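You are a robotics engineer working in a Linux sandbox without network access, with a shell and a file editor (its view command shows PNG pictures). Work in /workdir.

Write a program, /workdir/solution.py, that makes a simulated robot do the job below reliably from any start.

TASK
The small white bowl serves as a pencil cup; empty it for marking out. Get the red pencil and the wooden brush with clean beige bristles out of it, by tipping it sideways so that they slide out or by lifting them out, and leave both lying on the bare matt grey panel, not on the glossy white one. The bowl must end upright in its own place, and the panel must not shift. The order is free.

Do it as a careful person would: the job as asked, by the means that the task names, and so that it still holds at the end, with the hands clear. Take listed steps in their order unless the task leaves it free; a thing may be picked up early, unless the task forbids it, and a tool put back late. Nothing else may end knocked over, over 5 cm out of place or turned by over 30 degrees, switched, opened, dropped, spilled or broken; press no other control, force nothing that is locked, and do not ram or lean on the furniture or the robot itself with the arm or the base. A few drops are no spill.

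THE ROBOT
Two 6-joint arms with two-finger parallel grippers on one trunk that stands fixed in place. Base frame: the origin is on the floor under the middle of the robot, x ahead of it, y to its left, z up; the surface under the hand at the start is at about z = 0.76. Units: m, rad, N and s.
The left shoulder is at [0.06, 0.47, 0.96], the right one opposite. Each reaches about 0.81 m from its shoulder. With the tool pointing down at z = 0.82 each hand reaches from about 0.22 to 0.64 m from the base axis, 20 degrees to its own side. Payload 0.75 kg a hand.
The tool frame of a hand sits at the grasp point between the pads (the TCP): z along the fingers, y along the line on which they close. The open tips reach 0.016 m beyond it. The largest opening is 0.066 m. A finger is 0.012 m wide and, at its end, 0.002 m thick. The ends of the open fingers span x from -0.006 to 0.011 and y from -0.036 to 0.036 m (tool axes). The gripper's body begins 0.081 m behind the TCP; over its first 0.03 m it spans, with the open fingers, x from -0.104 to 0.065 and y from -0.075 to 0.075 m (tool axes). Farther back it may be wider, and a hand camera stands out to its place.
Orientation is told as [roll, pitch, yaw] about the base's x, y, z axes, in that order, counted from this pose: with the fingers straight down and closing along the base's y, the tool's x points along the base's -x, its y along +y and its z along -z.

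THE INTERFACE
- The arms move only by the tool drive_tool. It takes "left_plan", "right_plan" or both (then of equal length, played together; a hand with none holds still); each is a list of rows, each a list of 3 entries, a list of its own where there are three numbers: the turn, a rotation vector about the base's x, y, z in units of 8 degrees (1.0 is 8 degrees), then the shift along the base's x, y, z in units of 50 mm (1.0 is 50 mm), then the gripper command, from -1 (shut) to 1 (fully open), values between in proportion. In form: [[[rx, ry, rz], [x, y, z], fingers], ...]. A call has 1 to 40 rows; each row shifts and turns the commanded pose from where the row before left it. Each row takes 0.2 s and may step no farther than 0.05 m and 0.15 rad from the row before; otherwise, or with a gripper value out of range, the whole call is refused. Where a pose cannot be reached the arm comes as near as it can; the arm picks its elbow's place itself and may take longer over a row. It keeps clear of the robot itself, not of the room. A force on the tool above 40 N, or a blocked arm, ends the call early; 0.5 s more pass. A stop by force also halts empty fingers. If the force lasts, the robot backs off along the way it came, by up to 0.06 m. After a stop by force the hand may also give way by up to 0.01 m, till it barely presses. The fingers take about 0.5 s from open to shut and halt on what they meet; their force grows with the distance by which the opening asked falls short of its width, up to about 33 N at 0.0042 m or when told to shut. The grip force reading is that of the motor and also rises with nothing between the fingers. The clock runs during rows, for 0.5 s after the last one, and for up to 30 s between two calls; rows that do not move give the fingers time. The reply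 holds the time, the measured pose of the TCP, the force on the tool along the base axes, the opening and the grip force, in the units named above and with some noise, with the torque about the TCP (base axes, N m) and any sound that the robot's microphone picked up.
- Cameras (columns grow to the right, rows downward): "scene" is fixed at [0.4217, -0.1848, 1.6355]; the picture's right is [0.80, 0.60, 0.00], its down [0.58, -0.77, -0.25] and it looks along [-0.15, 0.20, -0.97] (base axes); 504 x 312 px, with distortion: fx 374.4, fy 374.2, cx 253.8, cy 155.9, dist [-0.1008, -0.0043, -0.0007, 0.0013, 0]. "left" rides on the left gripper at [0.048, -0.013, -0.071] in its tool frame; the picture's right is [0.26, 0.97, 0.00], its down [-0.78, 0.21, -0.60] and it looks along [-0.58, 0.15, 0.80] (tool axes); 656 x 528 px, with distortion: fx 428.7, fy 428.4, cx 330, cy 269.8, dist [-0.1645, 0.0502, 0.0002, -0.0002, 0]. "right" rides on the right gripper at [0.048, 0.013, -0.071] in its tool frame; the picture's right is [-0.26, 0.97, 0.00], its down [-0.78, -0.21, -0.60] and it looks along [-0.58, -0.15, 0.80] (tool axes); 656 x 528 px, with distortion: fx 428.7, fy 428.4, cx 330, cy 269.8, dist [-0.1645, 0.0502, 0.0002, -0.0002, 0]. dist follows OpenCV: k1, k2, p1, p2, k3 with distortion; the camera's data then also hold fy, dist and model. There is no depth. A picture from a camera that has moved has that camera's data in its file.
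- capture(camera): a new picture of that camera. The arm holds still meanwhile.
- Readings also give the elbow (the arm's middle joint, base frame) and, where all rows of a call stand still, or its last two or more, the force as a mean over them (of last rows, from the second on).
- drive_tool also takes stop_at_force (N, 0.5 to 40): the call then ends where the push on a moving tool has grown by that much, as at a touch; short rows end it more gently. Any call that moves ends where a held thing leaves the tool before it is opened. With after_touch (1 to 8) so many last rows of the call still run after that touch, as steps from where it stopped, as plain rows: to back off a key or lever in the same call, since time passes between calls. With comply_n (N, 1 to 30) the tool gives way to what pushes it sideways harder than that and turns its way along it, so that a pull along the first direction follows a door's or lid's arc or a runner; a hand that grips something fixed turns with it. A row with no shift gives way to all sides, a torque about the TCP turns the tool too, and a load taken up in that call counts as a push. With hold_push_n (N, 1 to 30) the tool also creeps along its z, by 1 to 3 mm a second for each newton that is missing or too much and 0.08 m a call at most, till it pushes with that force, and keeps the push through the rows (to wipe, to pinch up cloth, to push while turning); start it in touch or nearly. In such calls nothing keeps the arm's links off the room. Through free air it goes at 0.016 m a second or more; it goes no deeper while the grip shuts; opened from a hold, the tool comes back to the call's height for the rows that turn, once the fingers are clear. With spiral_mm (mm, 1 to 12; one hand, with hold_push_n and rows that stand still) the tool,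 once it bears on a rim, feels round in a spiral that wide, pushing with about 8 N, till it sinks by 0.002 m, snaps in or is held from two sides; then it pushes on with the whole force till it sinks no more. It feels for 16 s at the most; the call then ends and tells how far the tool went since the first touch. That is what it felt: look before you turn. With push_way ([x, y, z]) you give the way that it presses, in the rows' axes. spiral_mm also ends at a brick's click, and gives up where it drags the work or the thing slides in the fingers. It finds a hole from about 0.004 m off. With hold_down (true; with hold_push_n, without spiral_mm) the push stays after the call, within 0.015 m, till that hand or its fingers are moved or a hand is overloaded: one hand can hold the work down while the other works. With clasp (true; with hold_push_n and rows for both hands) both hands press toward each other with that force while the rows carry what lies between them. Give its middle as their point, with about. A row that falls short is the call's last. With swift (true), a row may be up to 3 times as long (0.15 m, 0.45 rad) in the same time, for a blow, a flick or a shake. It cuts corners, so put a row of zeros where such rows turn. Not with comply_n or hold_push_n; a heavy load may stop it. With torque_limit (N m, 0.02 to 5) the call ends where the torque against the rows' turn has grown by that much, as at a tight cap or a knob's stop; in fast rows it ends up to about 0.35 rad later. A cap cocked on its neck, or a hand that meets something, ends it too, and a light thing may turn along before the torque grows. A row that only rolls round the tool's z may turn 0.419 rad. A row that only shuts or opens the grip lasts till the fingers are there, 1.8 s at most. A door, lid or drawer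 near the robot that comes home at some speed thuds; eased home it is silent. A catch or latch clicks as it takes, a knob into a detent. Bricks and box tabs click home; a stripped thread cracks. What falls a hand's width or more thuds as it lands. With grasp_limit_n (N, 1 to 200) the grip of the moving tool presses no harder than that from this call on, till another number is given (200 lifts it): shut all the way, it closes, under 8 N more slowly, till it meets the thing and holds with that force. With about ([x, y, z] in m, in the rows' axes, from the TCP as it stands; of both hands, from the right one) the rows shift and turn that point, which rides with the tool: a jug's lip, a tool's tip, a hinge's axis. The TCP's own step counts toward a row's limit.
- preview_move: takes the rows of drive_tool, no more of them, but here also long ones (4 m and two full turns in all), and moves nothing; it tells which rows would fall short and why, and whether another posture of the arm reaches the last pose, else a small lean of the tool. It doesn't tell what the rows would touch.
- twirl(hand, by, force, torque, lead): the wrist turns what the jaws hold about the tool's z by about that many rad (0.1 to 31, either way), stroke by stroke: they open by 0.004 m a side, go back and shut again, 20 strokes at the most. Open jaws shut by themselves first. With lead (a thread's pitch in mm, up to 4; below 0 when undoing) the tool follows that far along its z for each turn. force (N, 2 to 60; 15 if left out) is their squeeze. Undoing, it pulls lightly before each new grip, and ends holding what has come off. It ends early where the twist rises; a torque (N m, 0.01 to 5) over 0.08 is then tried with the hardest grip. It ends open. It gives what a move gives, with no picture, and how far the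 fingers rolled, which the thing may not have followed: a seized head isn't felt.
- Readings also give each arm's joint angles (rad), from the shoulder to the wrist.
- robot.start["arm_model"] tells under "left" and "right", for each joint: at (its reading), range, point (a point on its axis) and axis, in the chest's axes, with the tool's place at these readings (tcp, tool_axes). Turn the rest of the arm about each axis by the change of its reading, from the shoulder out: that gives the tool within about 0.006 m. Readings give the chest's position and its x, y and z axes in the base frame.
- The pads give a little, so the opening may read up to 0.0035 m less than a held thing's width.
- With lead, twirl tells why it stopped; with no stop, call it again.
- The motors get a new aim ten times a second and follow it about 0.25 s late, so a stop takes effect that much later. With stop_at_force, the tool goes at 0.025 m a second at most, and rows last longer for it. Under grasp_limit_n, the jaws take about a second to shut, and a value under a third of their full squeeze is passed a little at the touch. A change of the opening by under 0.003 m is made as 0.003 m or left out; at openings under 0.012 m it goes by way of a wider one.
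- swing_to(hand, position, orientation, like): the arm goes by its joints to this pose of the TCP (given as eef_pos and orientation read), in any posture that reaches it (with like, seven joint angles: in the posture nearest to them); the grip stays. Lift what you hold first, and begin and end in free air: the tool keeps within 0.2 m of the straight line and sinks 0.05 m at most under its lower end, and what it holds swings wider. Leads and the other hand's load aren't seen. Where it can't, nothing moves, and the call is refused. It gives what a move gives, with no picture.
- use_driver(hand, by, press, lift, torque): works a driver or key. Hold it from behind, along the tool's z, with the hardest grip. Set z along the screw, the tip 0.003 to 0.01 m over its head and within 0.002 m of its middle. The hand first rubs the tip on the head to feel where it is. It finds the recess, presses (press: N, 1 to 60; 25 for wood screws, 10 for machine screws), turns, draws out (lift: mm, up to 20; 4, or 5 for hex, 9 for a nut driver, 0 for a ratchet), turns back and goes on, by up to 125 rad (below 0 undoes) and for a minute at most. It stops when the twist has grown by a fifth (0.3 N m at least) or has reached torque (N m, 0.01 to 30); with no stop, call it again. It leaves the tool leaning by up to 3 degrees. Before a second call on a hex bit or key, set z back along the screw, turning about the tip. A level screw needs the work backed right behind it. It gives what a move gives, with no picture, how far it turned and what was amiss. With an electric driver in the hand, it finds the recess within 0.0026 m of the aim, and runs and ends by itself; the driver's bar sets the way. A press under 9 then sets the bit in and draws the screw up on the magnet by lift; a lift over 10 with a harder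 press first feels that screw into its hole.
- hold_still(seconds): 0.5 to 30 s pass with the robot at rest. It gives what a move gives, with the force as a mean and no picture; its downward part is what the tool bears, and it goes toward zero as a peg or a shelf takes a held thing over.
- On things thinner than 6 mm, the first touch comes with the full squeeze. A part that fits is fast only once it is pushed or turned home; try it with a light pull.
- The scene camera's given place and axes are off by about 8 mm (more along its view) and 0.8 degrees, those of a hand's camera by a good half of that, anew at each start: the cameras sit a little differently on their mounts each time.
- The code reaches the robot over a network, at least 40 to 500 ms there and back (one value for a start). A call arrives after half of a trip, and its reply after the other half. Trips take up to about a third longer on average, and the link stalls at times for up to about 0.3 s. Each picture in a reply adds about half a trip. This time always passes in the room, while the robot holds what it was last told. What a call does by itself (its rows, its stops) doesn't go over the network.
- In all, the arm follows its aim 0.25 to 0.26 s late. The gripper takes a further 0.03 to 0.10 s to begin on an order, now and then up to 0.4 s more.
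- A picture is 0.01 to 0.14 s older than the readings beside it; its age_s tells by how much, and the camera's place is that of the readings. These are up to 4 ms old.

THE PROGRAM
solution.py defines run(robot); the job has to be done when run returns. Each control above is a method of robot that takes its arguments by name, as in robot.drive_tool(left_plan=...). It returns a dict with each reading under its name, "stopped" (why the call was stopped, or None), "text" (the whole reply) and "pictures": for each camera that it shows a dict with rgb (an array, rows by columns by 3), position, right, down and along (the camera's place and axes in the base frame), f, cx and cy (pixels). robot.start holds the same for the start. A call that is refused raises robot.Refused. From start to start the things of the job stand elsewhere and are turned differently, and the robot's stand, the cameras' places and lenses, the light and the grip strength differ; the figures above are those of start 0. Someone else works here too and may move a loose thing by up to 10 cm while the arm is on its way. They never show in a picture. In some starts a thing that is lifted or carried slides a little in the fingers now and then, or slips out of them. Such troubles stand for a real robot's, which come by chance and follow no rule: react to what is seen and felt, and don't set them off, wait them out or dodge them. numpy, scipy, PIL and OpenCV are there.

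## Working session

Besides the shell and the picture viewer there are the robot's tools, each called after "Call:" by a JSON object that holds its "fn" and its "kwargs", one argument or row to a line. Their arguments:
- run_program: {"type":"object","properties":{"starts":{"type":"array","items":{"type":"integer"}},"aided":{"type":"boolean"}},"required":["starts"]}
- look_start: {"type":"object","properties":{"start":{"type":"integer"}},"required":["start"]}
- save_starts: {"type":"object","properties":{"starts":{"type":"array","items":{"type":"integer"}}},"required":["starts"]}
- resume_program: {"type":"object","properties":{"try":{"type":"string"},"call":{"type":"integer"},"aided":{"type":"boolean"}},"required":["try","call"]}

Start 0 reads:
time: 0.0
left_eef_pos: [0.3202, 0.1511, 1.0426]
left_orientation: [0.01, 0.007, -0.004]
left_force: [-0.8, 1.1, -0.2]
left_ft_torque: [0.03, 0.01, 0.01]
left_grip_width: 0.066
left_grip_force: 0.1
left_joint angles: [0.887, 0.185, 0.0, 1.389, 0.0, 1.58, 0.883]
left_elbow: [0.1317, 0.3821, 1.244]
right_eef_pos: [0.2842, -0.0562, 0.9503]
right_orientation: [-0.012, 0.005, 0.002]
right_force: [-0.3, -0.1, 0.5]
right_ft_torque: [-0.01, 0.02, -0.04]
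right_grip_width: 0.066
right_grip_force: 0.1
right_joint angles: [1.075, 0.429, 0.0, 1.337, 0.0, 1.389, 1.072]
right_elbow: [0.145, -0.3131, 1.2081]
chest position: [-0.0, -0.0001, 0.9598]
chest axes: [[1.0, 0.0, 0.0], [0.0, 1.0, 0.0], [0.0, 0.0, 1.0]]
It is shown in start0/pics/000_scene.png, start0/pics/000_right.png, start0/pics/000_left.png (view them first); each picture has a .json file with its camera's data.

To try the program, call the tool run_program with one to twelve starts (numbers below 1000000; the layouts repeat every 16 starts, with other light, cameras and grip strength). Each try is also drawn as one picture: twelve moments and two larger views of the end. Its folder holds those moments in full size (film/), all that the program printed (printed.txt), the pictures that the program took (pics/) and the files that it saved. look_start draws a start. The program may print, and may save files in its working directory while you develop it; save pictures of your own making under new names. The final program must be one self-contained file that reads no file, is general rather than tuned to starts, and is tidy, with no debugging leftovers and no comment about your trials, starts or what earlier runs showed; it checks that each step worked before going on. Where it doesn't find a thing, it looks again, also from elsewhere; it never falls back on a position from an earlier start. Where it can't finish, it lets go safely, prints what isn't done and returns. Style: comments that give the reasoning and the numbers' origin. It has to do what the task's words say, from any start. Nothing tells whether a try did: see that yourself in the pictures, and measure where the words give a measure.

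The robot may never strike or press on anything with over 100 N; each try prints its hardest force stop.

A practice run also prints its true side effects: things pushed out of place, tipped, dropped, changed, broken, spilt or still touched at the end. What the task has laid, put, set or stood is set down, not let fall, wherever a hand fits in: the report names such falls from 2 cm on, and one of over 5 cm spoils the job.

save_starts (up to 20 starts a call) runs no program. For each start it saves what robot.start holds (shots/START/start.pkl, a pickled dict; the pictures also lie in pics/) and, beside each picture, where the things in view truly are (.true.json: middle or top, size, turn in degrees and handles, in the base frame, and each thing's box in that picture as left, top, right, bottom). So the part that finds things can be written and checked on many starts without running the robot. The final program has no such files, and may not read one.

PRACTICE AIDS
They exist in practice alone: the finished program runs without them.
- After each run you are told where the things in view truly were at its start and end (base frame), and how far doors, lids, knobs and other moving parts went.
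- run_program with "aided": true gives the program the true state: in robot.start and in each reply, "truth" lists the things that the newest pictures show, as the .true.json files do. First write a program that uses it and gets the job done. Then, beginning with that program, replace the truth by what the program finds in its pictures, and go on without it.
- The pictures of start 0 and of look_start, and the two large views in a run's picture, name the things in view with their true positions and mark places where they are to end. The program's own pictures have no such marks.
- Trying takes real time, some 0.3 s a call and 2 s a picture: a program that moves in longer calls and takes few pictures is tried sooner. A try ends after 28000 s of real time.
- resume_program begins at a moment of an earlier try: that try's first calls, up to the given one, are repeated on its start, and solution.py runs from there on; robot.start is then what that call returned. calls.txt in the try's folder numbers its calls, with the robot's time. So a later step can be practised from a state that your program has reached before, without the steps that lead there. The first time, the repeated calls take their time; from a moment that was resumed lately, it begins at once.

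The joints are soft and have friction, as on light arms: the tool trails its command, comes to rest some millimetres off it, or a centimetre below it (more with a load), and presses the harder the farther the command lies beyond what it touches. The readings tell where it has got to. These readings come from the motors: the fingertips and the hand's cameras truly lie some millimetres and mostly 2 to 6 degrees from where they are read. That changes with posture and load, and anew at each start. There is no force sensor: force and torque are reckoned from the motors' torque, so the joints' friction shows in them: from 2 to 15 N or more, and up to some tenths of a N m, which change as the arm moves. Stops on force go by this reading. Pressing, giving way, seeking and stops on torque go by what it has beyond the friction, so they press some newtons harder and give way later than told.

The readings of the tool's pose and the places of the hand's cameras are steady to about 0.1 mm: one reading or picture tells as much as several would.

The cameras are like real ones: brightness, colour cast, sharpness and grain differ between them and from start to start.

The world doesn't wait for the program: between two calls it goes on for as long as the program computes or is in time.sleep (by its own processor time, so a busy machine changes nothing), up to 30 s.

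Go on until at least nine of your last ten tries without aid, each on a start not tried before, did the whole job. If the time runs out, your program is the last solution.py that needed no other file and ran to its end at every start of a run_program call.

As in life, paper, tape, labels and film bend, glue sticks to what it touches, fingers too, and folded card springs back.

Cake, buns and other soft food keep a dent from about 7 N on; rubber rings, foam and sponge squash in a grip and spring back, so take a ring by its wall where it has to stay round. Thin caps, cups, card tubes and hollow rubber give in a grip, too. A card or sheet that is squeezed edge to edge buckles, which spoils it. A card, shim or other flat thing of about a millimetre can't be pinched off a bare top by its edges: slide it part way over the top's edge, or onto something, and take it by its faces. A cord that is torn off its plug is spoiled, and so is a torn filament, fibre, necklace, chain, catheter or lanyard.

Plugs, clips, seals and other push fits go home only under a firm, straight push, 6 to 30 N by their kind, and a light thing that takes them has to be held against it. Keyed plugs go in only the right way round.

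```bash
cd /workdir; ls -laR . | head -50; cat start0/pics/*.json; nproc; free -g; python3 -V; pip list 2>/dev/null
```

```text
.:
total 16
drwxr-xr-x  4 agent agent 4096 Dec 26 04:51 .
drwxr-xr-x 22 root  root  4096 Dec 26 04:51 ..
drwxr-xr-x  2 agent agent 4096 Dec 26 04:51 pics
drwxr-xr-x  3 agent agent 4096 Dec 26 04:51 start0

./pics:
total 8
drwxr-xr-x 2 agent agent 4096 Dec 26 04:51 .
drwxr-xr-x 4 agent agent 4096 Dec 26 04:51 ..

./start0:
total 12
drwxr-xr-x 3 agent agent 4096 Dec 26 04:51 .
drwxr-xr-x 4 agent agent 4096 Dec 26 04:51 ..
drwxr-xr-x 2 agent agent 4096 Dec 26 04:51 pics

./start0/pics:
total 1128
drwxr-xr-x 2 agent agent   4096 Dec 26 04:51 .
drwxr-xr-x 3 agent agent   4096 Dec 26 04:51 ..
-rw-r--r-- 1 agent agent    275 Jan  1  1970 000_left.json
-rw-r--r-- 1 agent agent 375330 Jan  1  1970 000_left.png
-rw-r--r-- 1 agent agent    279 Jan  1  1970 000_right.json
-rw-r--r-- 1 agent agent 486857 Jan  1  1970 000_right.png
-rw-r--r-- 1 agent agent    278 Jan  1  1970 000_scene.json
-rw-r--r-- 1 agent agent 269721 Jan  1  1970 000_scene.png
{"position": [0.2725, 0.138, 1.1131], "right": [-0.2516, 0.9678, 0.0113], "down": [0.7817, 0.1963, 0.592], "along": [0.5707, 0.1577, -0.8059], "f": 428.7, "cx": 330.0, "cy": 269.8, "fy": 428.4, "dist": [-0.1645, 0.0502, 0.0002, -0.0002, 0], "model": "radial", "age_s": 0.026}{"position": [0.2375, -0.0435, 1.0216], "right": [0.2562, 0.9665, -0.0134], "down": [0.7799, -0.1985, 0.5936], "along": [0.571, -0.1625, -0.8046], "f": 428.7, "cx": 330.0, "cy": 269.8, "fy": 428.4, "dist": [-0.1645, 0.0502, 0.0002, -0.0002, 0], "model": "radial", "age_s": 0.027}{"position": [0.4217, -0.1848, 1.6355], "right": [0.7998, 0.6002, 0.0], "down": [0.5814, -0.7747, -0.2486], "along": [-0.1492, 0.1988, -0.9686], "f": 374.4, "cx": 253.8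, "cy": 155.9, "fy": 374.2, "dist": [-0.1008, -0.0043, -0.0007, 0.0013, 0], "model": "radial", "age_s": 0.075}2
               total        used        free      shared  buff/cache   available
Mem:               3           0           3           0           0           3
Swap:              0           0           0
Python 3.13.15
```

View /workdir/start0/pics/000_scene.png

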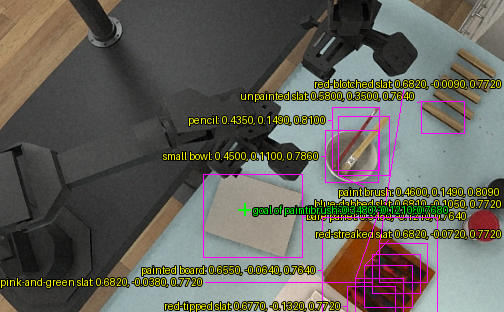

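View /workdir/start0/pics/000_right.png

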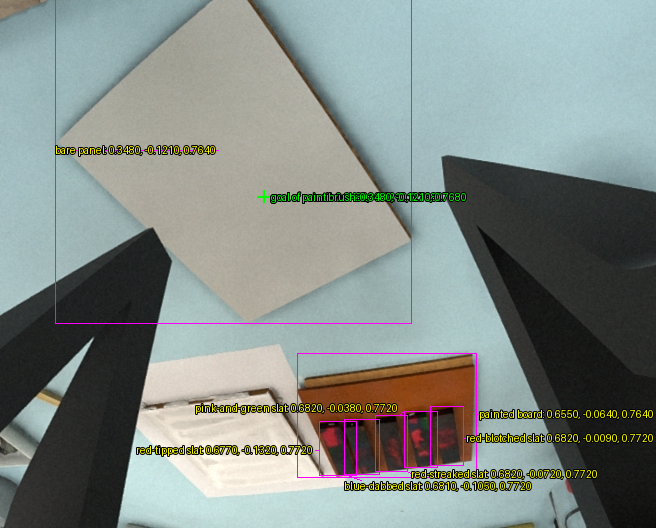

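View /workdir/start0/pics/000_left.png

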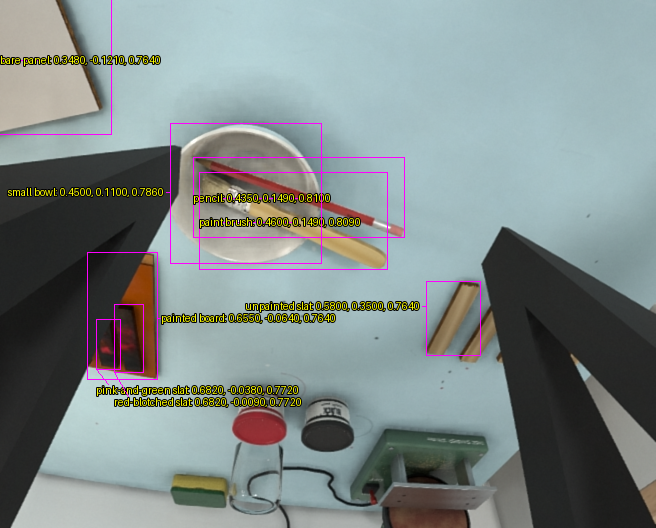

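Call:
{"fn": "save_starts", "kwargs": {
  "starts": [0,1,2,3,4,5,6,7,8,9,10,11,12,13,14,15]
}}

```text
shots/0: start.pkl, pics/000_scene.true.json, pics/000_right.true.json, pics/000_left.true.json
shots/1: start.pkl, pics/000_scene.true.json, pics/000_right.true.json, pics/000_left.true.json
shots/2: start.pkl, pics/000_scene.true.json, pics/000_right.true.json, pics/000_left.true.json
shots/3: start.pkl, pics/000_scene.true.json, pics/000_right.true.json, pics/000_left.true.json
shots/4: start.pkl, pics/000_scene.true.json, pics/000_right.true.json, pics/000_left.true.json
shots/5: start.pkl, pics/000_scene.true.json, pics/000_right.true.json, pics/000_left.true.json
shots/6: start.pkl, pics/000_scene.true.json, pics/000_right.true.json, pics/000_left.true.json
shots/7: start.pkl, pics/000_scene.true.json, pics/000_right.true.json, pics/000_left.true.json
shots/8: start.pkl, pics/000_scene.true.json, pics/000_right.true.json, pics/000_left.true.json
shots/9: start.pkl, pics/000_scene.true.json, pics/000_right.true.json, pics/000_left.true.json
shots/10: start.pkl, pics/000_scene.true.json, pics/000_right.true.json, pics/000_left.true.json
shots/11: start.pkl, pics/000_scene.true.json, pics/000_right.true.json, pics/000_left.true.json
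shots/12: start.pkl, pics/000_scene.true.json, pics/000_right.true.json, pics/000_left.true.json
shots/13: start.pkl, pics/000_scene.true.json, pics/000_right.true.json, pics/000_left.true.json
shots/14: start.pkl, pics/000_scene.true.json, pics/000_right.true.json, pics/000_left.true.json
shots/15: start.pkl, pics/000_scene.true.json, pics/000_right.true.json, pics/000_left.true.json
```

```bash
cd /workdir; ls -R shots/0; cat shots/0/pics/000_scene.true.json; echo; python3 -c "
import pickle
d=pickle.load(open('shots/0/start.pkl','rb'))
for k,v in d.items():
    if k=='pictures':
        for c,p in v.items(): print(c,{a:(b if a!='rgb' else b.shape) for a,b in p.items()})
    else: print(k,repr(v))
"; python3 -c "
import numpy,scipy,cv2,PIL; print(numpy.__version__,scipy.__version__,cv2.__version__,PIL.__version__)"; python3 -c "import matplotlib"; python3 -c "import sklearn"; python3 -c "import torch"
```

```text
shots/0:
pics
start.pkl

shots/0/pics:
000_left.json
000_left.png
000_left.true.json
000_right.json
000_right.png
000_right.true.json
000_scene.json
000_scene.png
000_scene.true.json
{"time_s": 0.0, "things": [{"name": "pencil", "centre": [0.435, 0.149, 0.81], "size": [0.172, 0.008, 0.008], "yaw": -90.0, "tilt": 23, "foot_top_z": [0.778, 0.842], "box": [332, 107, 379, 170]}, {"name": "bare panel", "top": [0.348, -0.121, 0.768], "size": [0.14, 0.18], "yaw": -72.0}, {"name": "paint brush", "centre": [0.46, 0.149, 0.809], "size": [0.165, 0.019, 0.009], "yaw": -93.0, "tilt": 20, "foot_top_z": [0.776, 0.842], "box": [338, 116, 389, 175]}, {"name": "bare panel", "centre": [0.348, -0.121, 0.764], "size": [0.149, 0.191, 0.008], "yaw": -70.0, "tilt": 0, "foot_top_z": [0.76, 0.768], "box": [203, 174, 302, 257]}, {"name": "small bowl", "centre": [0.45, 0.11, 0.786], "size":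 [0.12, 0.117, 0.051], "yaw": -90.0, "tilt": 0, "foot_top_z": [0.76, 0.811], "box": [325, 130, 378, 182]}, {"name": "painted board", "centre": [0.655, -0.064, 0.764], "size": [0.17, 0.2, 0.008], "yaw": -91.0, "tilt": 0, "foot_top_z": [0.76, 0.768], "box": [322, 217, 437, 324]}, {"name": "unpainted slat", "centre": [0.58, 0.35, 0.764], "size": [0.022, 0.11, 0.008], "yaw": -89.0, "tilt": 0, "foot_top_z": [0.76, 0.768], "box": [421, 101, 464, 133]}, {"name": "pink-and-green slat", "centre": [0.682, -0.038, 0.772], "size": [0.021, 0.11, 0.008], "yaw": -90.0, "tilt": 0, "foot_top_z": [0.768, 0.776], "box": [372, 254, 420, 293]}, {"name": "red-streaked slat", "centre": [0.682, -0.072, 0.772], "size": [0.022, 0.11, 0.008], "yaw": -92.0, "tilt": 0, "foot_top_z": [0.768, 0.776], "box": [364, 265, 412, 307]}, {"name": "blue-dabbed slat", "centre": [0.681, -0.105, 0.772], "size": [0.021, 0.11, 0.008], "yaw": -91.0, "tilt": 0, "foot_top_z": [0.768, 0.776], "box": [355, 278, 403, 319]}, {"name": "red-blotched slat", "centre": [0.682, -0.009, 0.772], "size": [0.021, 0.11, 0.008], "yaw": -88.0, "tilt": 0, "foot_top_z": [0.768, 0.776], "box": [379, 243, 427, 282]}, {"name": "red-tipped slat", "centre": [0.677, -0.132, 0.772], "size": [0.022, 0.11, 0.008], "yaw": -92.0, "tilt": 0, "foot_top_z": [0.768, 0.776], "box": [347, 286, 395, 324]}]}
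stopped None
text 'time: 0.0\nleft_eef_pos: [0.3202, 0.1511, 1.0426]\nleft_orientation: [0.01, 0.007, -0.004]\nleft_force: [-0.8, 1.1, -0.2]\nleft_ft_torque: [0.03, 0.01, 0.01]\nleft_grip_width: 0.066\nleft_grip_force: 0.1\nleft_joint angles: [0.887, 0.185, 0.0, 1.389, 0.0, 1.58, 0.883]\nleft_elbow: [0.1317, 0.3821, 1.244]\nright_eef_pos: [0.2842, -0.0562, 0.9503]\nright_orientation: [-0.012, 0.005, 0.002]\nright_force: [-0.3, -0.1, 0.5]\nright_ft_torque: [-0.01, 0.02, -0.04]\nright_grip_width: 0.066\nright_grip_force: 0.1\nright_joint angles: [1.075, 0.429, 0.0, 1.337, 0.0, 1.389, 1.072]\nright_elbow: [0.145, -0.3131, 1.2081]\nchest position: [-0.0, -0.0001, 0.9598]\nchest axes: [[1.0, 0.0, 0.0], [0.0, 1.0, 0.0], [0.0, 0.0, 1.0]]'
time 0.0
left_eef_pos [0.3202, 0.1511, 1.0426]
left_orientation [0.01, 0.007, -0.004]
left_force [-0.8, 1.1, -0.2]
left_ft_torque [0.03, 0.01, 0.01]
left_grip_width 0.066
left_grip_force 0.1
left_joint angles [0.887, 0.185, 0.0, 1.389, 0.0, 1.58, 0.883]
left_elbow [0.1317, 0.3821, 1.244]
right_eef_pos [0.2842, -0.0562, 0.9503]
right_orientation [-0.012, 0.005, 0.002]
right_force [-0.3, -0.1, 0.5]
right_ft_torque [-0.01, 0.02, -0.04]
right_grip_width 0.066
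right_grip_force 0.1
right_joint angles [1.075, 0.429, 0.0, 1.337, 0.0, 1.389, 1.072]
right_elbow [0.145, -0.3131, 1.2081]
chest position [-0.0, -0.0001, 0.9598]
chest axes [[1.0, 0.0, 0.0], [0.0, 1.0, 0.0], [0.0, 0.0, 1.0]]
scene {'position': array([ 0.4217, -0.1848,  1.6355]), 'right': array([0.7998, 0.6002, 0.    ]), 'down': array([ 0.5814, -0.7747, -0.2486]), 'along': array([-0.1492,  0.1988, -0.9686]), 'f': 374.4, 'cx': 253.8, 'cy': 155.9, 'fy': 374.2, 'dist': array([-0.1008, -0.0043, -0.0007,  0.0013,  0.    ]), 'model': 'radial', 'age_s': 0.075, 'rgb': (312, 504, 3)}
right {'position': array([ 0.2375, -0.0435,  1.0216]), 'right': array([ 0.2562,  0.9665, -0.0134]), 'down': array([ 0.7799, -0.1985,  0.5936]), 'along': array([ 0.571 , -0.1625, -0.8046]), 'f': 428.7, 'cx': 330.0, 'cy': 269.8, 'fy': 428.4, 'dist': array([-0.1645,  0.0502,  0.0002, -0.0002,  0.    ]), 'model': 'radial', 'age_s': 0.027, 'rgb': (528, 656, 3)}
left {'position': array([0.2725, 0.138 , 1.1131]), 'right': array([-0.2516,  0.9678,  0.0113]), 'down': array([0.7817, 0.1963, 0.592 ]), 'along': array([ 0.5707,  0.1577, -0.8059]), 'f': 428.7, 'cx': 330.0, 'cy': 269.8, 'fy': 428.4, 'dist': array([-0.1645,  0.0502,  0.0002, -0.0002,  0.    ]), 'model': 'radial', 'age_s': 0.026, 'rgb': (528, 656, 3)}
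arm_model {'left': {'at': [0.88593, 0.18588, 0.0, 1.38963, 0.00017, 1.57882, 0.88226], 'range': [[-3.05433, 3.05433], [-1.81514, 1.22173], [0.0, 0.0], [0.03491, 3.10669], [-3.05433, 3.05433], [-1.8326, 2.19911], [-3.05433, 3.05433]], 'point': [[0.06, 0.47, -0.048], [0.06, 0.47, 0.0], [0.06, 0.47, 0.0], [0.1321, 0.3817, 0.2838], [0.2586, 0.2268, 0.2829], [0.3218, 0.1494, 0.2824], [0.321, 0.1504, 0.1777]], 'axis': [[0.0, 0.0, -1.0], [0.7745, 0.6325, 0.0], [0.0, 0.0, 0.0], [0.7745, 0.6325, 0.0], [-0.6325, 0.7745, 0.0047], [0.7745, 0.6325, -0.0001], [0.0081, -0.0098, 0.9999]], 'slides': [False, False, False, False, False, False, False], 'tcp': [0.3203, 0.1513, 0.0827], 'tool_axes': [[-1.0, 0.0028, 0.0073], [0.0029, 0.9999, 0.0097], [-0.0073, 0.0098, -0.9999]]}, 'right': {'at': [1.07425, 0.429, 0.0, 1.33622, 0.00017, 1.38998, 1.07233], 'range': [[-3.05433, 3.05433], [-1.81514, 1.22173], [0.0, 0.0], [0.03491, 3.10669], [-3.05433, 3.05433], [-1.8326, 2.19911], [-3.05433, 3.05433]], 'point': [[0.06, -0.47, -0.0481], [0.06, -0.47, 0.0], [0.06, -0.47, 0.0], [0.1452, -0.3127, 0.2481], [0.2387, -0.1401, 0.2094], [0.2854, -0.0539, 0.1901], [0.2848, -0.0551, 0.0854]], 'axis': [[0.0, 0.0, 1.0], [-0.8793, 0.4763, 0.0], [0.0, 0.0, 0.0], [-0.8793, 0.4763, 0.0], [0.4674, 0.8627, -0.1931], [-0.8792, 0.4764, 0.0002], [-0.0066, -0.0118, -0.9999]], 'slides': [False, False, False, False, False, False, False], 'tcp': [0.2842, -0.0562, -0.0096], 'tool_axes': [[-1.0, -0.0011, 0.0058], [-0.0012, 0.9999, -0.0118], [-0.0058, -0.0118, -0.9999]]}}
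2.3.5 1.16.1 4.12.0 12.3.0Traceback (most recent call last):
  File "<string>", line 1, in <module>
    import matplotlib
ModuleNotFoundError: No module named 'matplotlib'
Traceback (most recent call last):
  File "<string>", line 1, in <module>
    import sklearn
ModuleNotFoundError: No module named 'sklearn'
Traceback (most recent call last):
  File "<string>", line 1, in <module>
    import torch
ModuleNotFoundError: No module named 'torch'
```

```bash
cd /workdir; mkdir -p view; python3 -c "
import pickle,numpy as np,cv2
ims=[]
for s in range(16):
    d=pickle.load(open(f'shots/{s}/start.pkl','rb'))
    im=d['pictures']['scene']['rgb'][:,:,::-1].copy()
    cv2.putText(im,str(s),(5,25),0,0.8,(0,255,255),2)
    ims.append(im)
for k in range(2):
    cv2.imwrite(f'view/scenes{k}.png',np.vstack([np.hstack(ims[k*8+i*2:k*8+i*2+2]) for i in range(4)]))
"
```

```text
(no output)
```

View /workdir/view/scenes0.png

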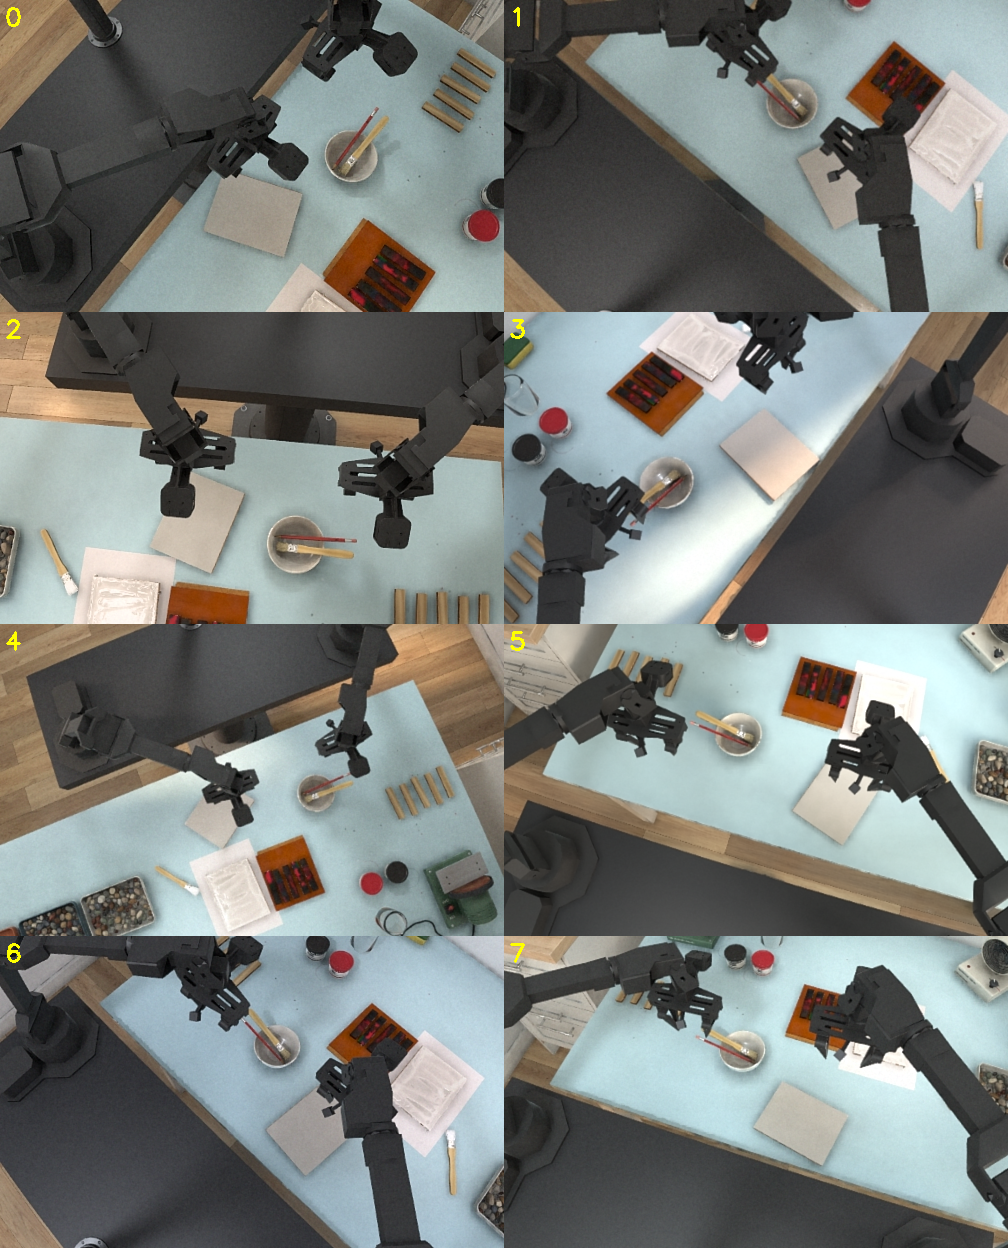

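View /workdir/view/scenes1.png

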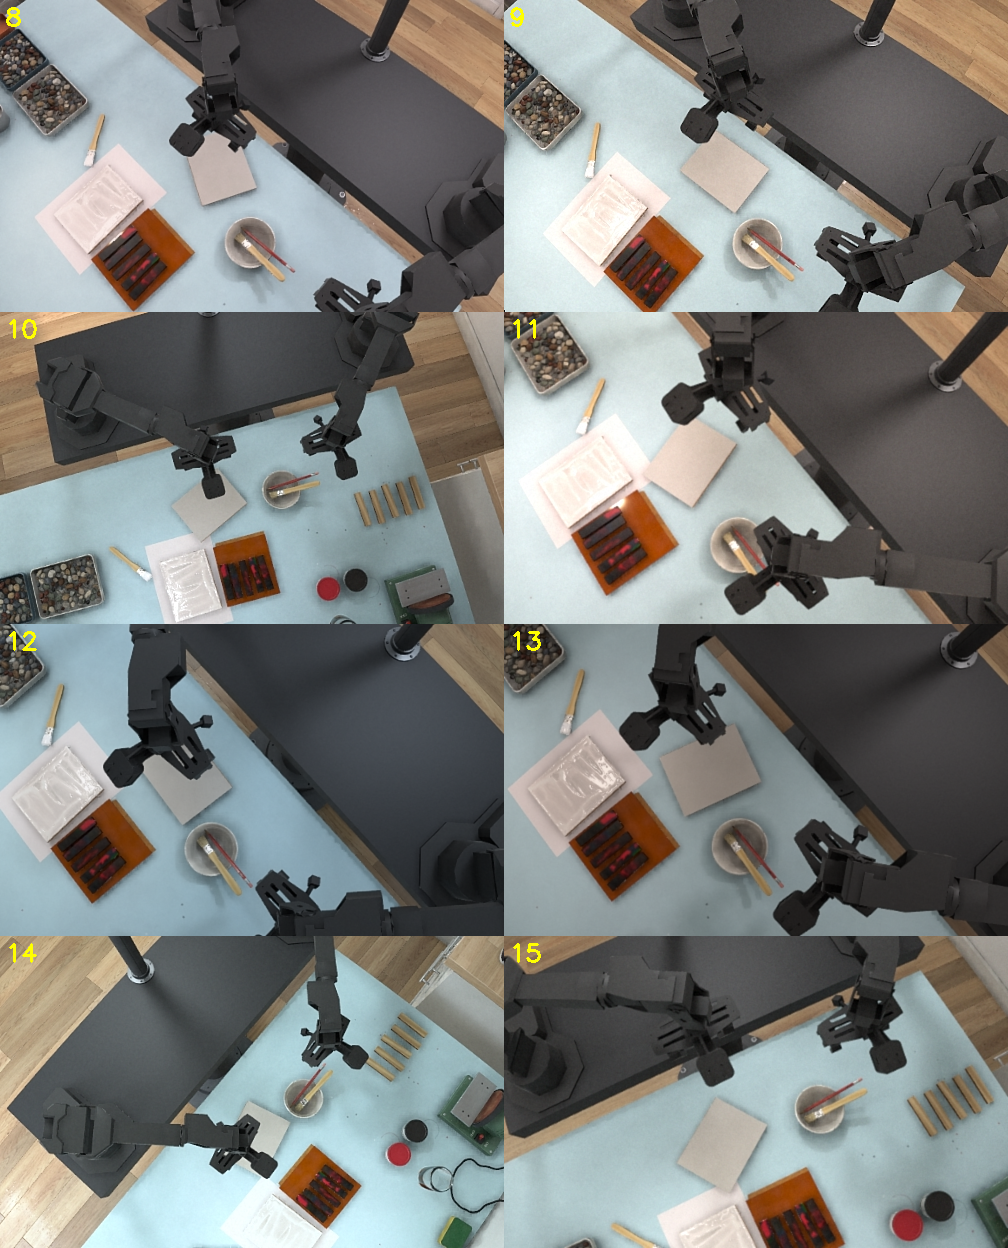

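```bash
cd /workdir; python3 -c "
import json,pickle
for s in range(16):
    d=pickle.load(open(f'shots/{s}/start.pkl','rb'))
    print('--',s,d['left_eef_pos'],d['right_eef_pos'],d['chest position'],d['pictures']['scene']['position'], d['arm_model']['left']['point'][1])
    seen={}
    for c in ['scene','left','right']:
        for t in json.load(open(f'shots/{s}/pics/000_{c}.true.json'))['things']:
            if 'slat' in t['name'] or 'centre' not in t: continue
            seen[t['name']]=t
    for n in sorted(seen):
        t=seen[n]; print('   ',n,t['centre'],t['size'],t['yaw'],t['tilt'],t['foot_top_z'])
"
```

```text
-- 0 [0.3202, 0.1511, 1.0426] [0.2842, -0.0562, 0.9503] [-0.0, -0.0001, 0.9598] [ 0.4217 -0.1848  1.6355] [0.06, 0.47, 0.0]
    bare panel [0.348, -0.121, 0.764] [0.149, 0.191, 0.008] -70.0 0 [0.76, 0.768]
    paint brush [0.46, 0.149, 0.809] [0.165, 0.019, 0.009] -93.0 20 [0.776, 0.842]
    painted board [0.655, -0.064, 0.764] [0.17, 0.2, 0.008] -91.0 0 [0.76, 0.768]
    pencil [0.435, 0.149, 0.81] [0.172, 0.008, 0.008] -90.0 23 [0.778, 0.842]
    small bowl [0.45, 0.11, 0.786] [0.12, 0.117, 0.051] -90.0 0 [0.76, 0.811]
-- 1 [0.4021, 0.1148, 0.9653] [0.3849, -0.1629, 0.9727] [-0.0001, -0.0001, 0.9599] [ 0.2216 -0.0914  1.6685] [0.06, 0.47, 0.0]
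    bare panel [0.393, -0.197, 0.764] [0.149, 0.191, 0.008] 157.0 0 [0.76, 0.768]
    paint brush [0.46, 0.049, 0.809] [0.165, 0.019, 0.009] -93.0 20 [0.776, 0.842]
    painted board [0.655, -0.164, 0.764] [0.17, 0.2, 0.008] -91.0 0 [0.76, 0.768]Traceback (most recent call last):
  File "<string>", line 12, in <module>
    t=seen[n]; print('   ',n,t['centre'],t['size'],t['yaw'],t['tilt'],t['foot_top_z'])
                                         ~^^^^^^^^
KeyError: 'size'
```

```bash
cd /workdir; python3 -c "
import json,pickle
for s in range(16):
    d=pickle.load(open(f'shots/{s}/start.pkl','rb'))
    print('--',s,d['left_eef_pos'],d['left_orientation'],d['right_eef_pos'],d['chest position'],d['pictures']['scene']['position'], d['pictures']['scene']['f'],d['pictures']['scene']['rgb'].shape,d['pictures']['left']['f'],d['pictures']['left']['rgb'].shape)
    seen={}
    for c in ['scene','left','right']:
        for t in json.load(open(f'shots/{s}/pics/000_{c}.true.json'))['things']:
            if 'slat' in t['name'] or 'centre' not in t or 'size' not in t or t['name']=='painted board': continue
            seen[t['name']]=t
    for n in sorted(seen):
        t=seen[n]; print('   ',n,t['centre'],t['size'],t['yaw'],t['tilt'],t['foot_top_z'])
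"; cat shots/1/pics/000_scene.true.json
```

```text
-- 0 [0.3202, 0.1511, 1.0426] [0.01, 0.007, -0.004] [0.2842, -0.0562, 0.9503] [-0.0, -0.0001, 0.9598] [ 0.4217 -0.1848  1.6355] 374.4 (312, 504, 3) 428.7 (528, 656, 3)
    bare panel [0.348, -0.121, 0.764] [0.149, 0.191, 0.008] -70.0 0 [0.76, 0.768]
    paint brush [0.46, 0.149, 0.809] [0.165, 0.019, 0.009] -93.0 20 [0.776, 0.842]
    pencil [0.435, 0.149, 0.81] [0.172, 0.008, 0.008] -90.0 23 [0.778, 0.842]
    small bowl [0.45, 0.11, 0.786] [0.12, 0.117, 0.051] -90.0 0 [0.76, 0.811]
-- 1 [0.4021, 0.1148, 0.9653] [0.009, 0.009, -0.004] [0.3849, -0.1629, 0.9727] [-0.0001, -0.0001, 0.9599] [ 0.2216 -0.0914  1.6685] 380.3 (312, 504, 3) 428.7 (528, 656, 3)
    bare panel [0.393, -0.197, 0.764] [0.149, 0.191, 0.008] 157.0 0 [0.76, 0.768]
    paint brush [0.46, 0.049, 0.809] [0.165, 0.019, 0.009] -93.0 20 [0.776, 0.842]
    pencil [0.435, 0.049, 0.81] [0.172, 0.008, 0.008] -90.0 23 [0.778, 0.842]
    small bowl [0.45, 0.01, 0.786] [0.12, 0.117, 0.051] -90.0 0 [0.76, 0.811]
-- 2 [0.3976, 0.1277, 0.9407] [0.009, 0.01, -0.002] [0.3724, -0.1889, 0.9534] [0.0001, -0.0, 0.96] [ 0.5581 -0.0739  1.6566] 392.0 (312, 504, 3) 428.7 (528, 656, 3)
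    bare panel [0.465, -0.208, 0.764] [0.149, 0.191, 0.008] -107.0 0 [0.76, 0.768]
    paint brush [0.51, 0.049, 0.809] [0.165, 0.019, 0.009] -93.0 20 [0.776, 0.842]
    pencil [0.485, 0.049, 0.81] [0.172, 0.008, 0.008] -90.0 23 [0.778, 0.842]
    small bowl [0.5, 0.01, 0.786] [0.12, 0.117, 0.051] -90.0 0 [0.76, 0.811]
-- 3 [0.3907, 0.1471, 0.9426] [0.009, 0.01, 0.0] [0.3468, -0.2328, 1.0233] [0.0, 0.0001, 0.96] [0.1202 0.1271 1.6178] 392.0 (312, 504, 3) 428.7 (528, 656, 3)
    bare panel [0.321, -0.201, 0.764] [0.149, 0.191, 0.008] -100.0 0 [0.76, 0.768]
    glued panel [0.657, -0.343, 0.764] [0.155, 0.191, 0.008] -88.0 0 [0.76, 0.768]
    lid [0.78, 0.15, 0.806] [0.072, 0.072, 0.01] -90.0 0 [0.801, 0.811]
    paint brush [0.46, 0.049, 0.809] [0.165, 0.019, 0.009] -93.0 20 [0.776, 0.842]
    pencil [0.435, 0.049, 0.81] [0.172, 0.008, 0.008] -90.0 23 [0.778, 0.842]
    small bowl [0.45, 0.01, 0.786] [0.12, 0.117, 0.051] -90.0 0 [0.76, 0.811]
-- 4 [0.3994, 0.2439, 0.952] [0.007, 0.009, -0.002] [0.4077, -0.0884, 0.941] [-0.0, 0.0001, 0.96] [ 0.5525 -0.0644  2.0476] 392.0 (312, 504, 3) 428.7 (528, 656, 3)
    bare panel [0.437, -0.152, 0.764] [0.149, 0.191, 0.008] -145.0 0 [0.76, 0.768]
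    glue brush [0.59, -0.363, 0.764] [0.165, 0.024, 0.009] 38.0 0 [0.759, 0.769]
    glued panel [0.707, -0.193, 0.764] [0.155, 0.191, 0.008] -88.0 0 [0.76, 0.768]
    paint brush [0.51, 0.199, 0.809] [0.165, 0.019, 0.009] -93.0 20 [0.776, 0.842]
    pencil [0.485, 0.199, 0.81] [0.172, 0.008, 0.008] -90.0 23 [0.778, 0.842]
    small bowl [0.5, 0.16, 0.786] [0.12, 0.117, 0.051] -90.0 0 [0.76, 0.811]
-- 5 [0.3516, 0.2707, 1.0] [0.007, 0.007, 0.0] [0.4007, -0.1205, 0.9665] [-0.0002, -0.0, 0.9598] [ 0.1311 -0.0033  1.668 ] 368.1 (312, 504, 3) 428.7 (528, 656, 3)
    bare panel [0.419, -0.128, 0.764] [0.149, 0.191, 0.008] -109.0 0 [0.76, 0.768]
    glue brush [0.59, -0.363, 0.764] [0.165, 0.024, 0.009] 38.0 0 [0.759, 0.769]
    glued panel [0.707, -0.193, 0.764] [0.155, 0.191, 0.008] -88.0 0 [0.76, 0.768]
    paint brush [0.51, 0.199, 0.809] [0.165, 0.019, 0.009] -93.0 20 [0.776, 0.842]
    pencil [0.485, 0.199, 0.81] [0.172, 0.008, 0.008] -90.0 23 [0.778, 0.842]
    small bowl [0.5, 0.16, 0.786] [0.12, 0.117, 0.051] -90.0 0 [0.76, 0.811]
-- 6 [0.3288, 0.132, 1.0301] [0.009, 0.007, -0.002] [0.3768, -0.1797, 0.9667] [0.0, -0.0, 0.96] [ 0.1307 -0.1732  1.6287] 354.0 (312, 504, 3) 428.7 (528, 656, 3)
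    bare panel [0.362, -0.15, 0.764] [0.149, 0.191, 0.008] -96.0 0 [0.76, 0.768]
    glue brush [0.54, -0.463, 0.764] [0.165, 0.024, 0.009] 38.0 0 [0.759, 0.769]
    glued panel [0.657, -0.293, 0.764] [0.155, 0.191, 0.008] -88.0 0 [0.76, 0.768]
    paint brush [0.46, 0.099, 0.809] [0.165, 0.019, 0.009] -93.0 20 [0.776, 0.842]
    pencil [0.435, 0.099, 0.81] [0.172, 0.008, 0.008] -90.0 23 [0.778, 0.842]
    small bowl [0.45, 0.06, 0.786] [0.12, 0.117, 0.051] -90.0 0 [0.76, 0.811]
-- 7 [0.3895, 0.1507, 0.951] [0.009, 0.009, -0.003] [0.3744, -0.1865, 1.0231] [0.0, 0.0001, 0.9601] [-2.0000e-04 -1.3960e-01  1.5899e+00] 349.4 (312, 504, 3) 428.7 (528, 656, 3)
    bare panel [0.321, -0.14, 0.764] [0.149, 0.191, 0.008] 168.0 0 [0.76, 0.768]
    glued panel [0.657, -0.293, 0.764] [0.155, 0.191, 0.008] -88.0 0 [0.76, 0.768]
    paint brush [0.46, 0.099, 0.809] [0.165, 0.019, 0.009] -93.0 20 [0.776, 0.842]
    pencil [0.435, 0.099, 0.81] [0.172, 0.008, 0.008] -90.0 23 [0.778, 0.842]
    small bowl [0.45, 0.06, 0.786] [0.12, 0.117, 0.051] -90.0 0 [0.76, 0.811]
-- 8 [0.4573, 0.3379, 1.0146] [0.003, 0.011, -0.002] [0.3468, -0.0704, 0.9754] [-0.0002, -0.0, 0.96] [0.5558 0.2065 1.6512] 353.1 (312, 504, 3) 428.7 (528, 656, 3)
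    bare panel [0.352, -0.099, 0.764] [0.149, 0.191, 0.008] 152.0 0 [0.76, 0.768]
    lid [0.78, 0.25, 0.806] [0.072, 0.072, 0.01] -90.0 0 [0.801, 0.811]
    paint brush [0.46, 0.149, 0.809] [0.165, 0.019, 0.009] -93.0 20 [0.776, 0.842]
    pencil [0.435, 0.149, 0.81] [0.172, 0.008, 0.008] -90.0 23 [0.778, 0.842]
    small bowl [0.45, 0.11, 0.786] [0.12, 0.117, 0.051] -90.0 0 [0.76, 0.811]
-- 9 [0.3876, 0.2657, 1.015] [0.003, 0.009, -0.002] [0.2822, -0.0655, 1.0207] [-0.0001, 0.0, 0.9599] [0.473  0.139  1.6219] 335.5 (312, 504, 3) 428.7 (528, 656, 3)
    bare panel [0.353, -0.082, 0.764] [0.149, 0.191, 0.008] 1.0 0 [0.76, 0.768]
    lid [0.78, 0.25, 0.806] [0.072, 0.072, 0.01] -90.0 0 [0.801, 0.811]
    paint brush [0.46, 0.149, 0.809] [0.165, 0.019, 0.009] -93.0 20 [0.776, 0.842]
    pencil [0.435, 0.149, 0.81] [0.172, 0.008, 0.008] -90.0 23 [0.778, 0.842]
    small bowl [0.45, 0.11, 0.786] [0.12, 0.117, 0.051] -90.0 0 [0.76, 0.811]
-- 10 [0.3763, 0.182, 0.9863] [0.005, 0.009, 0.0] [0.3322, -0.1223, 1.0233] [-0.0001, -0.0, 0.9599] [ 0.5451 -0.0793  2.0159] 392.0 (312, 504, 3) 428.7 (528, 656, 3)
    bare panel [0.429, -0.172, 0.764] [0.149, 0.191, 0.008] -156.0 0 [0.76, 0.768]
    paint brush [0.46, 0.099, 0.809] [0.165, 0.019, 0.009] -93.0 20 [0.776, 0.842]
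    pencil [0.435, 0.099, 0.81] [0.172, 0.008, 0.008] -90.0 23 [0.778, 0.842]
    small bowl [0.45, 0.06, 0.786] [0.12, 0.117, 0.051] -90.0 0 [0.76, 0.811]
-- 11 [0.4043, 0.1066, 0.9476] [0.011, 0.011, 0.0] [0.3156, -0.1602, 1.0382] [-0.0002, -0.0, 0.9599] [0.4711 0.0965 1.6469] 375.9 (312, 504, 3) 428.7 (528, 656, 3)
    bare panel [0.418, -0.232, 0.764] [0.149, 0.191, 0.008] -70.0 0 [0.76, 0.768]
    black paint pot [0.78, 0.15, 0.784] [0.064, 0.064, 0.047] -90.0 0 [0.76, 0.807]
    lid [0.78, 0.15, 0.806] [0.072, 0.072, 0.01] -90.0 0 [0.801, 0.811]
    paint brush [0.46, 0.049, 0.809] [0.165, 0.019, 0.009] -93.0 20 [0.776, 0.842]
    pencil [0.435, 0.049, 0.81] [0.172, 0.008, 0.008] -90.0 23 [0.778, 0.842]
    red paint pot [0.78, 0.06, 0.784] [0.064, 0.064, 0.047] -90.0 0 [0.76, 0.807]
    small bowl [0.45, 0.01, 0.786] [0.12, 0.117, 0.051] -90.0 0 [0.76, 0.811]
-- 12 [0.3843, 0.2333, 0.9641] [0.007, 0.009, -0.002] [0.3401, -0.0983, 1.0068] [0.0001, -0.0001, 0.9599] [0.3456 0.0788 1.6647] 376.7 (312, 504, 3) 428.7 (528, 656, 3)
    bare panel [0.389, -0.119, 0.764] [0.149, 0.191, 0.008] -4.0 0 [0.76, 0.768]
    paint brush [0.46, 0.099, 0.809] [0.165, 0.019, 0.009] -93.0 20 [0.776, 0.842]
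    pencil [0.435, 0.099, 0.81] [0.172, 0.008, 0.008] -90.0 23 [0.778, 0.842]
    small bowl [0.45, 0.06, 0.786] [0.12, 0.117, 0.051] -90.0 0 [0.76, 0.811]
-- 13 [0.3346, 0.1164, 1.0097] [0.01, 0.007, -0.002] [0.3534, -0.2232, 0.9652] [0.0002, 0.0001, 0.96] [0.3804 0.0052 1.655 ] 392.0 (312, 504, 3) 428.7 (528, 656, 3)
    bare panel [0.393, -0.167, 0.764] [0.149, 0.191, 0.008] 74.0 0 [0.76, 0.768]
    glue brush [0.54, -0.513, 0.764] [0.165, 0.024, 0.009] 38.0 0 [0.759, 0.769]
    glued panel [0.657, -0.343, 0.764] [0.155, 0.191, 0.008] -88.0 0 [0.76, 0.768]
    paint brush [0.46, 0.049, 0.809] [0.165, 0.019, 0.009] -93.0 20 [0.776, 0.842]
    pencil [0.435, 0.049, 0.81] [0.172, 0.008, 0.008] -90.0 23 [0.778, 0.842]
    small bowl [0.45, 0.01, 0.786] [0.12, 0.117, 0.051] -90.0 0 [0.76, 0.811]
-- 14 [0.4, 0.1211, 0.9603] [0.01, 0.008, -0.002] [0.3925, -0.2334, 0.9649] [0.0001, 0.0001, 0.9602] [ 0.4531 -0.2205  1.9923] 392.0 (312, 504, 3) 428.7 (528, 656, 3)
    bare panel [0.412, -0.176, 0.764] [0.149, 0.191, 0.008] 12.0 0 [0.76, 0.768]
    glued panel [0.657, -0.343, 0.764] [0.155, 0.191, 0.008] -88.0 0 [0.76, 0.768]
    paint brush [0.46, 0.049, 0.809] [0.165, 0.019, 0.009] -93.0 20 [0.776, 0.842]
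    pencil [0.435, 0.049, 0.81] [0.172, 0.008, 0.008] -90.0 23 [0.778, 0.842]
    small bowl [0.45, 0.01, 0.786] [0.12, 0.117, 0.051] -90.0 0 [0.76, 0.811]
-- 15 [0.3765, 0.1821, 0.9971] [0.007, 0.009, -0.002] [0.2786, -0.0803, 1.0394] [0.0001, -0.0001, 0.96] [ 0.5613 -0.116   1.6529] 359.9 (312, 504, 3) 428.7 (528, 656, 3)
    bare panel [0.415, -0.138, 0.764] [0.149, 0.191, 0.008] 35.0 0 [0.76, 0.768]
    lid [0.78, 0.25, 0.806] [0.072, 0.072, 0.01] -90.0 0 [0.801, 0.811]
    paint brush [0.46, 0.149, 0.809] [0.165, 0.019, 0.009] -93.0 20 [0.776, 0.842]
    pencil [0.435, 0.149, 0.81] [0.172, 0.008, 0.008] -90.0 23 [0.778, 0.842]
    small bowl [0.45, 0.11, 0.786] [0.12, 0.117, 0.051] -90.0 0 [0.76, 0.811]
{"time_s": 0.0, "things": [{"name": "pencil", "centre": [0.435, 0.049, 0.81], "size": [0.172, 0.008, 0.008], "yaw": -90.0, "tilt": 23, "foot_top_z": [0.778, 0.842], "box": [253, 80, 298, 123]}, {"name": "bare panel", "top": [0.393, -0.197, 0.768], "size": [0.14, 0.18], "yaw": 155.0}, {"name": "paint brush", "centre": [0.46, 0.049, 0.809], "size": [0.165, 0.019, 0.009], "yaw": -93.0, "tilt": 20, "foot_top_z": [0.776, 0.842], "box": [263, 73, 303, 117]}, {"name": "bare panel", "centre": [0.393, -0.197, 0.764], "size": [0.149, 0.191, 0.008], "yaw": 157.0, "tilt": 0, "foot_top_z": [0.76, 0.768], "box": [293, 131, 359, 230]}, {"name": "small bowl", "centre": [0.45, 0.01, 0.786], "size": [0.12, 0.117, 0.051], "yaw": -90.0, "tilt": 0, "foot_top_z": [0.76, 0.811], "box": [263, 78, 314, 128]}, {"name": "unpainted slat", "centre": [0.58, 0.25, 0.764], "size": [0.022, 0.11, 0.008], "yaw": -89.0, "tilt": 0, "foot_top_z": [0.76, 0.768], "box": [245, -4, 255, 9]}, {"name": "unpainted slat", "centre": [0.586, 0.298, 0.764], "size": [0.022, 0.11, 0.008], "yaw": -90.0, "tilt": 0, "foot_top_z":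 [0.76, 0.768], "box": [238, -12, 250, -1]}, {"name": "painted board", "centre": [0.655, -0.164, 0.764], "size": [0.17, 0.2, 0.008], "yaw": -91.0, "tilt": 0, "foot_top_z": [0.76, 0.768], "box": [341, 40, 442, 136]}, {"name": "unpainted slat", "centre": [0.58, 0.346, 0.764], "size": [0.022, 0.11, 0.008], "yaw": -87.0, "tilt": 0, "foot_top_z": [0.76, 0.768]}, {"name": "red-streaked slat", "centre": [0.682, -0.172, 0.772], "size": [0.022, 0.11, 0.008], "yaw": -92.0, "tilt": 0, "foot_top_z": [0.768, 0.776], "box": [384, 64, 419, 101]}, {"name": "pink-and-green slat", "centre": [0.682, -0.139, 0.772], "size": [0.021, 0.11, 0.008], "yaw": -90.0, "tilt": 0, "foot_top_z": [0.768, 0.776], "box": [374, 56, 408, 94]}, {"name": "blue-dabbed slat", "centre": [0.681, -0.205, 0.772], "size": [0.021, 0.11, 0.008], "yaw": -91.0, "tilt": 0, "foot_top_z": [0.768, 0.776], "box": [401, 73, 429, 104]}, {"name": "red-tipped slat", "centre": [0.677, -0.232, 0.772], "size": [0.022, 0.11, 0.008], "yaw": -92.0, "tilt": 0, "foot_top_z": [0.768, 0.776], "box": [410, 81, 437, 112]}, {"name": "red-blotched slat", "centre": [0.682, -0.109, 0.772], "size": [0.021, 0.11, 0.008], "yaw": -88.0, "tilt": 0, "foot_top_z": [0.768, 0.776], "box": [366, 49, 398, 87]}, {"name": "unpainted slat", "centre": [0.586, 0.394, 0.764], "size": [0.022, 0.11, 0.008], "yaw": -90.0, "tilt": 0, "foot_top_z": [0.76, 0.768], "box": [188, -11, 203, -8]}, {"name": "paper sheet", "centre": [0.65, -0.35, 0.76], "corners": [[0.798, -0.455, 0.761], [0.798, -0.245, 0.76], [0.501, -0.245, 0.76], [0.501, -0.455, 0.761]], "top_z": 0.761, "own_corners": [[0.501, -0.245, 0.76], [0.501, -0.455, 0.761], [0.798, -0.455, 0.761], [0.798, -0.245, 0.76]], "lies_open": 1.0, "box": [399, 69, 510, 213]}]}
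```

```bash
cd /workdir; python3 -c "
import pickle,numpy as np,cv2
for cam in ['left','right']:
  ims=[]
  for s in range(16):
    d=pickle.load(open(f'shots/{s}/start.pkl','rb'))
    im=d['pictures'][cam]['rgb'][:,:,::-1].copy()
    im=cv2.resize(im,(410,330),interpolation=cv2.INTER_AREA)
    cv2.putText(im,str(s),(5,25),0,0.8,(0,255,255),2)
    ims.append(im)
  cv2.imwrite(f'view/{cam}s.png',np.vstack([np.hstack(ims[i*4:i*4+4]) for i in range(4)]))
"
```

```text
(no output)
```

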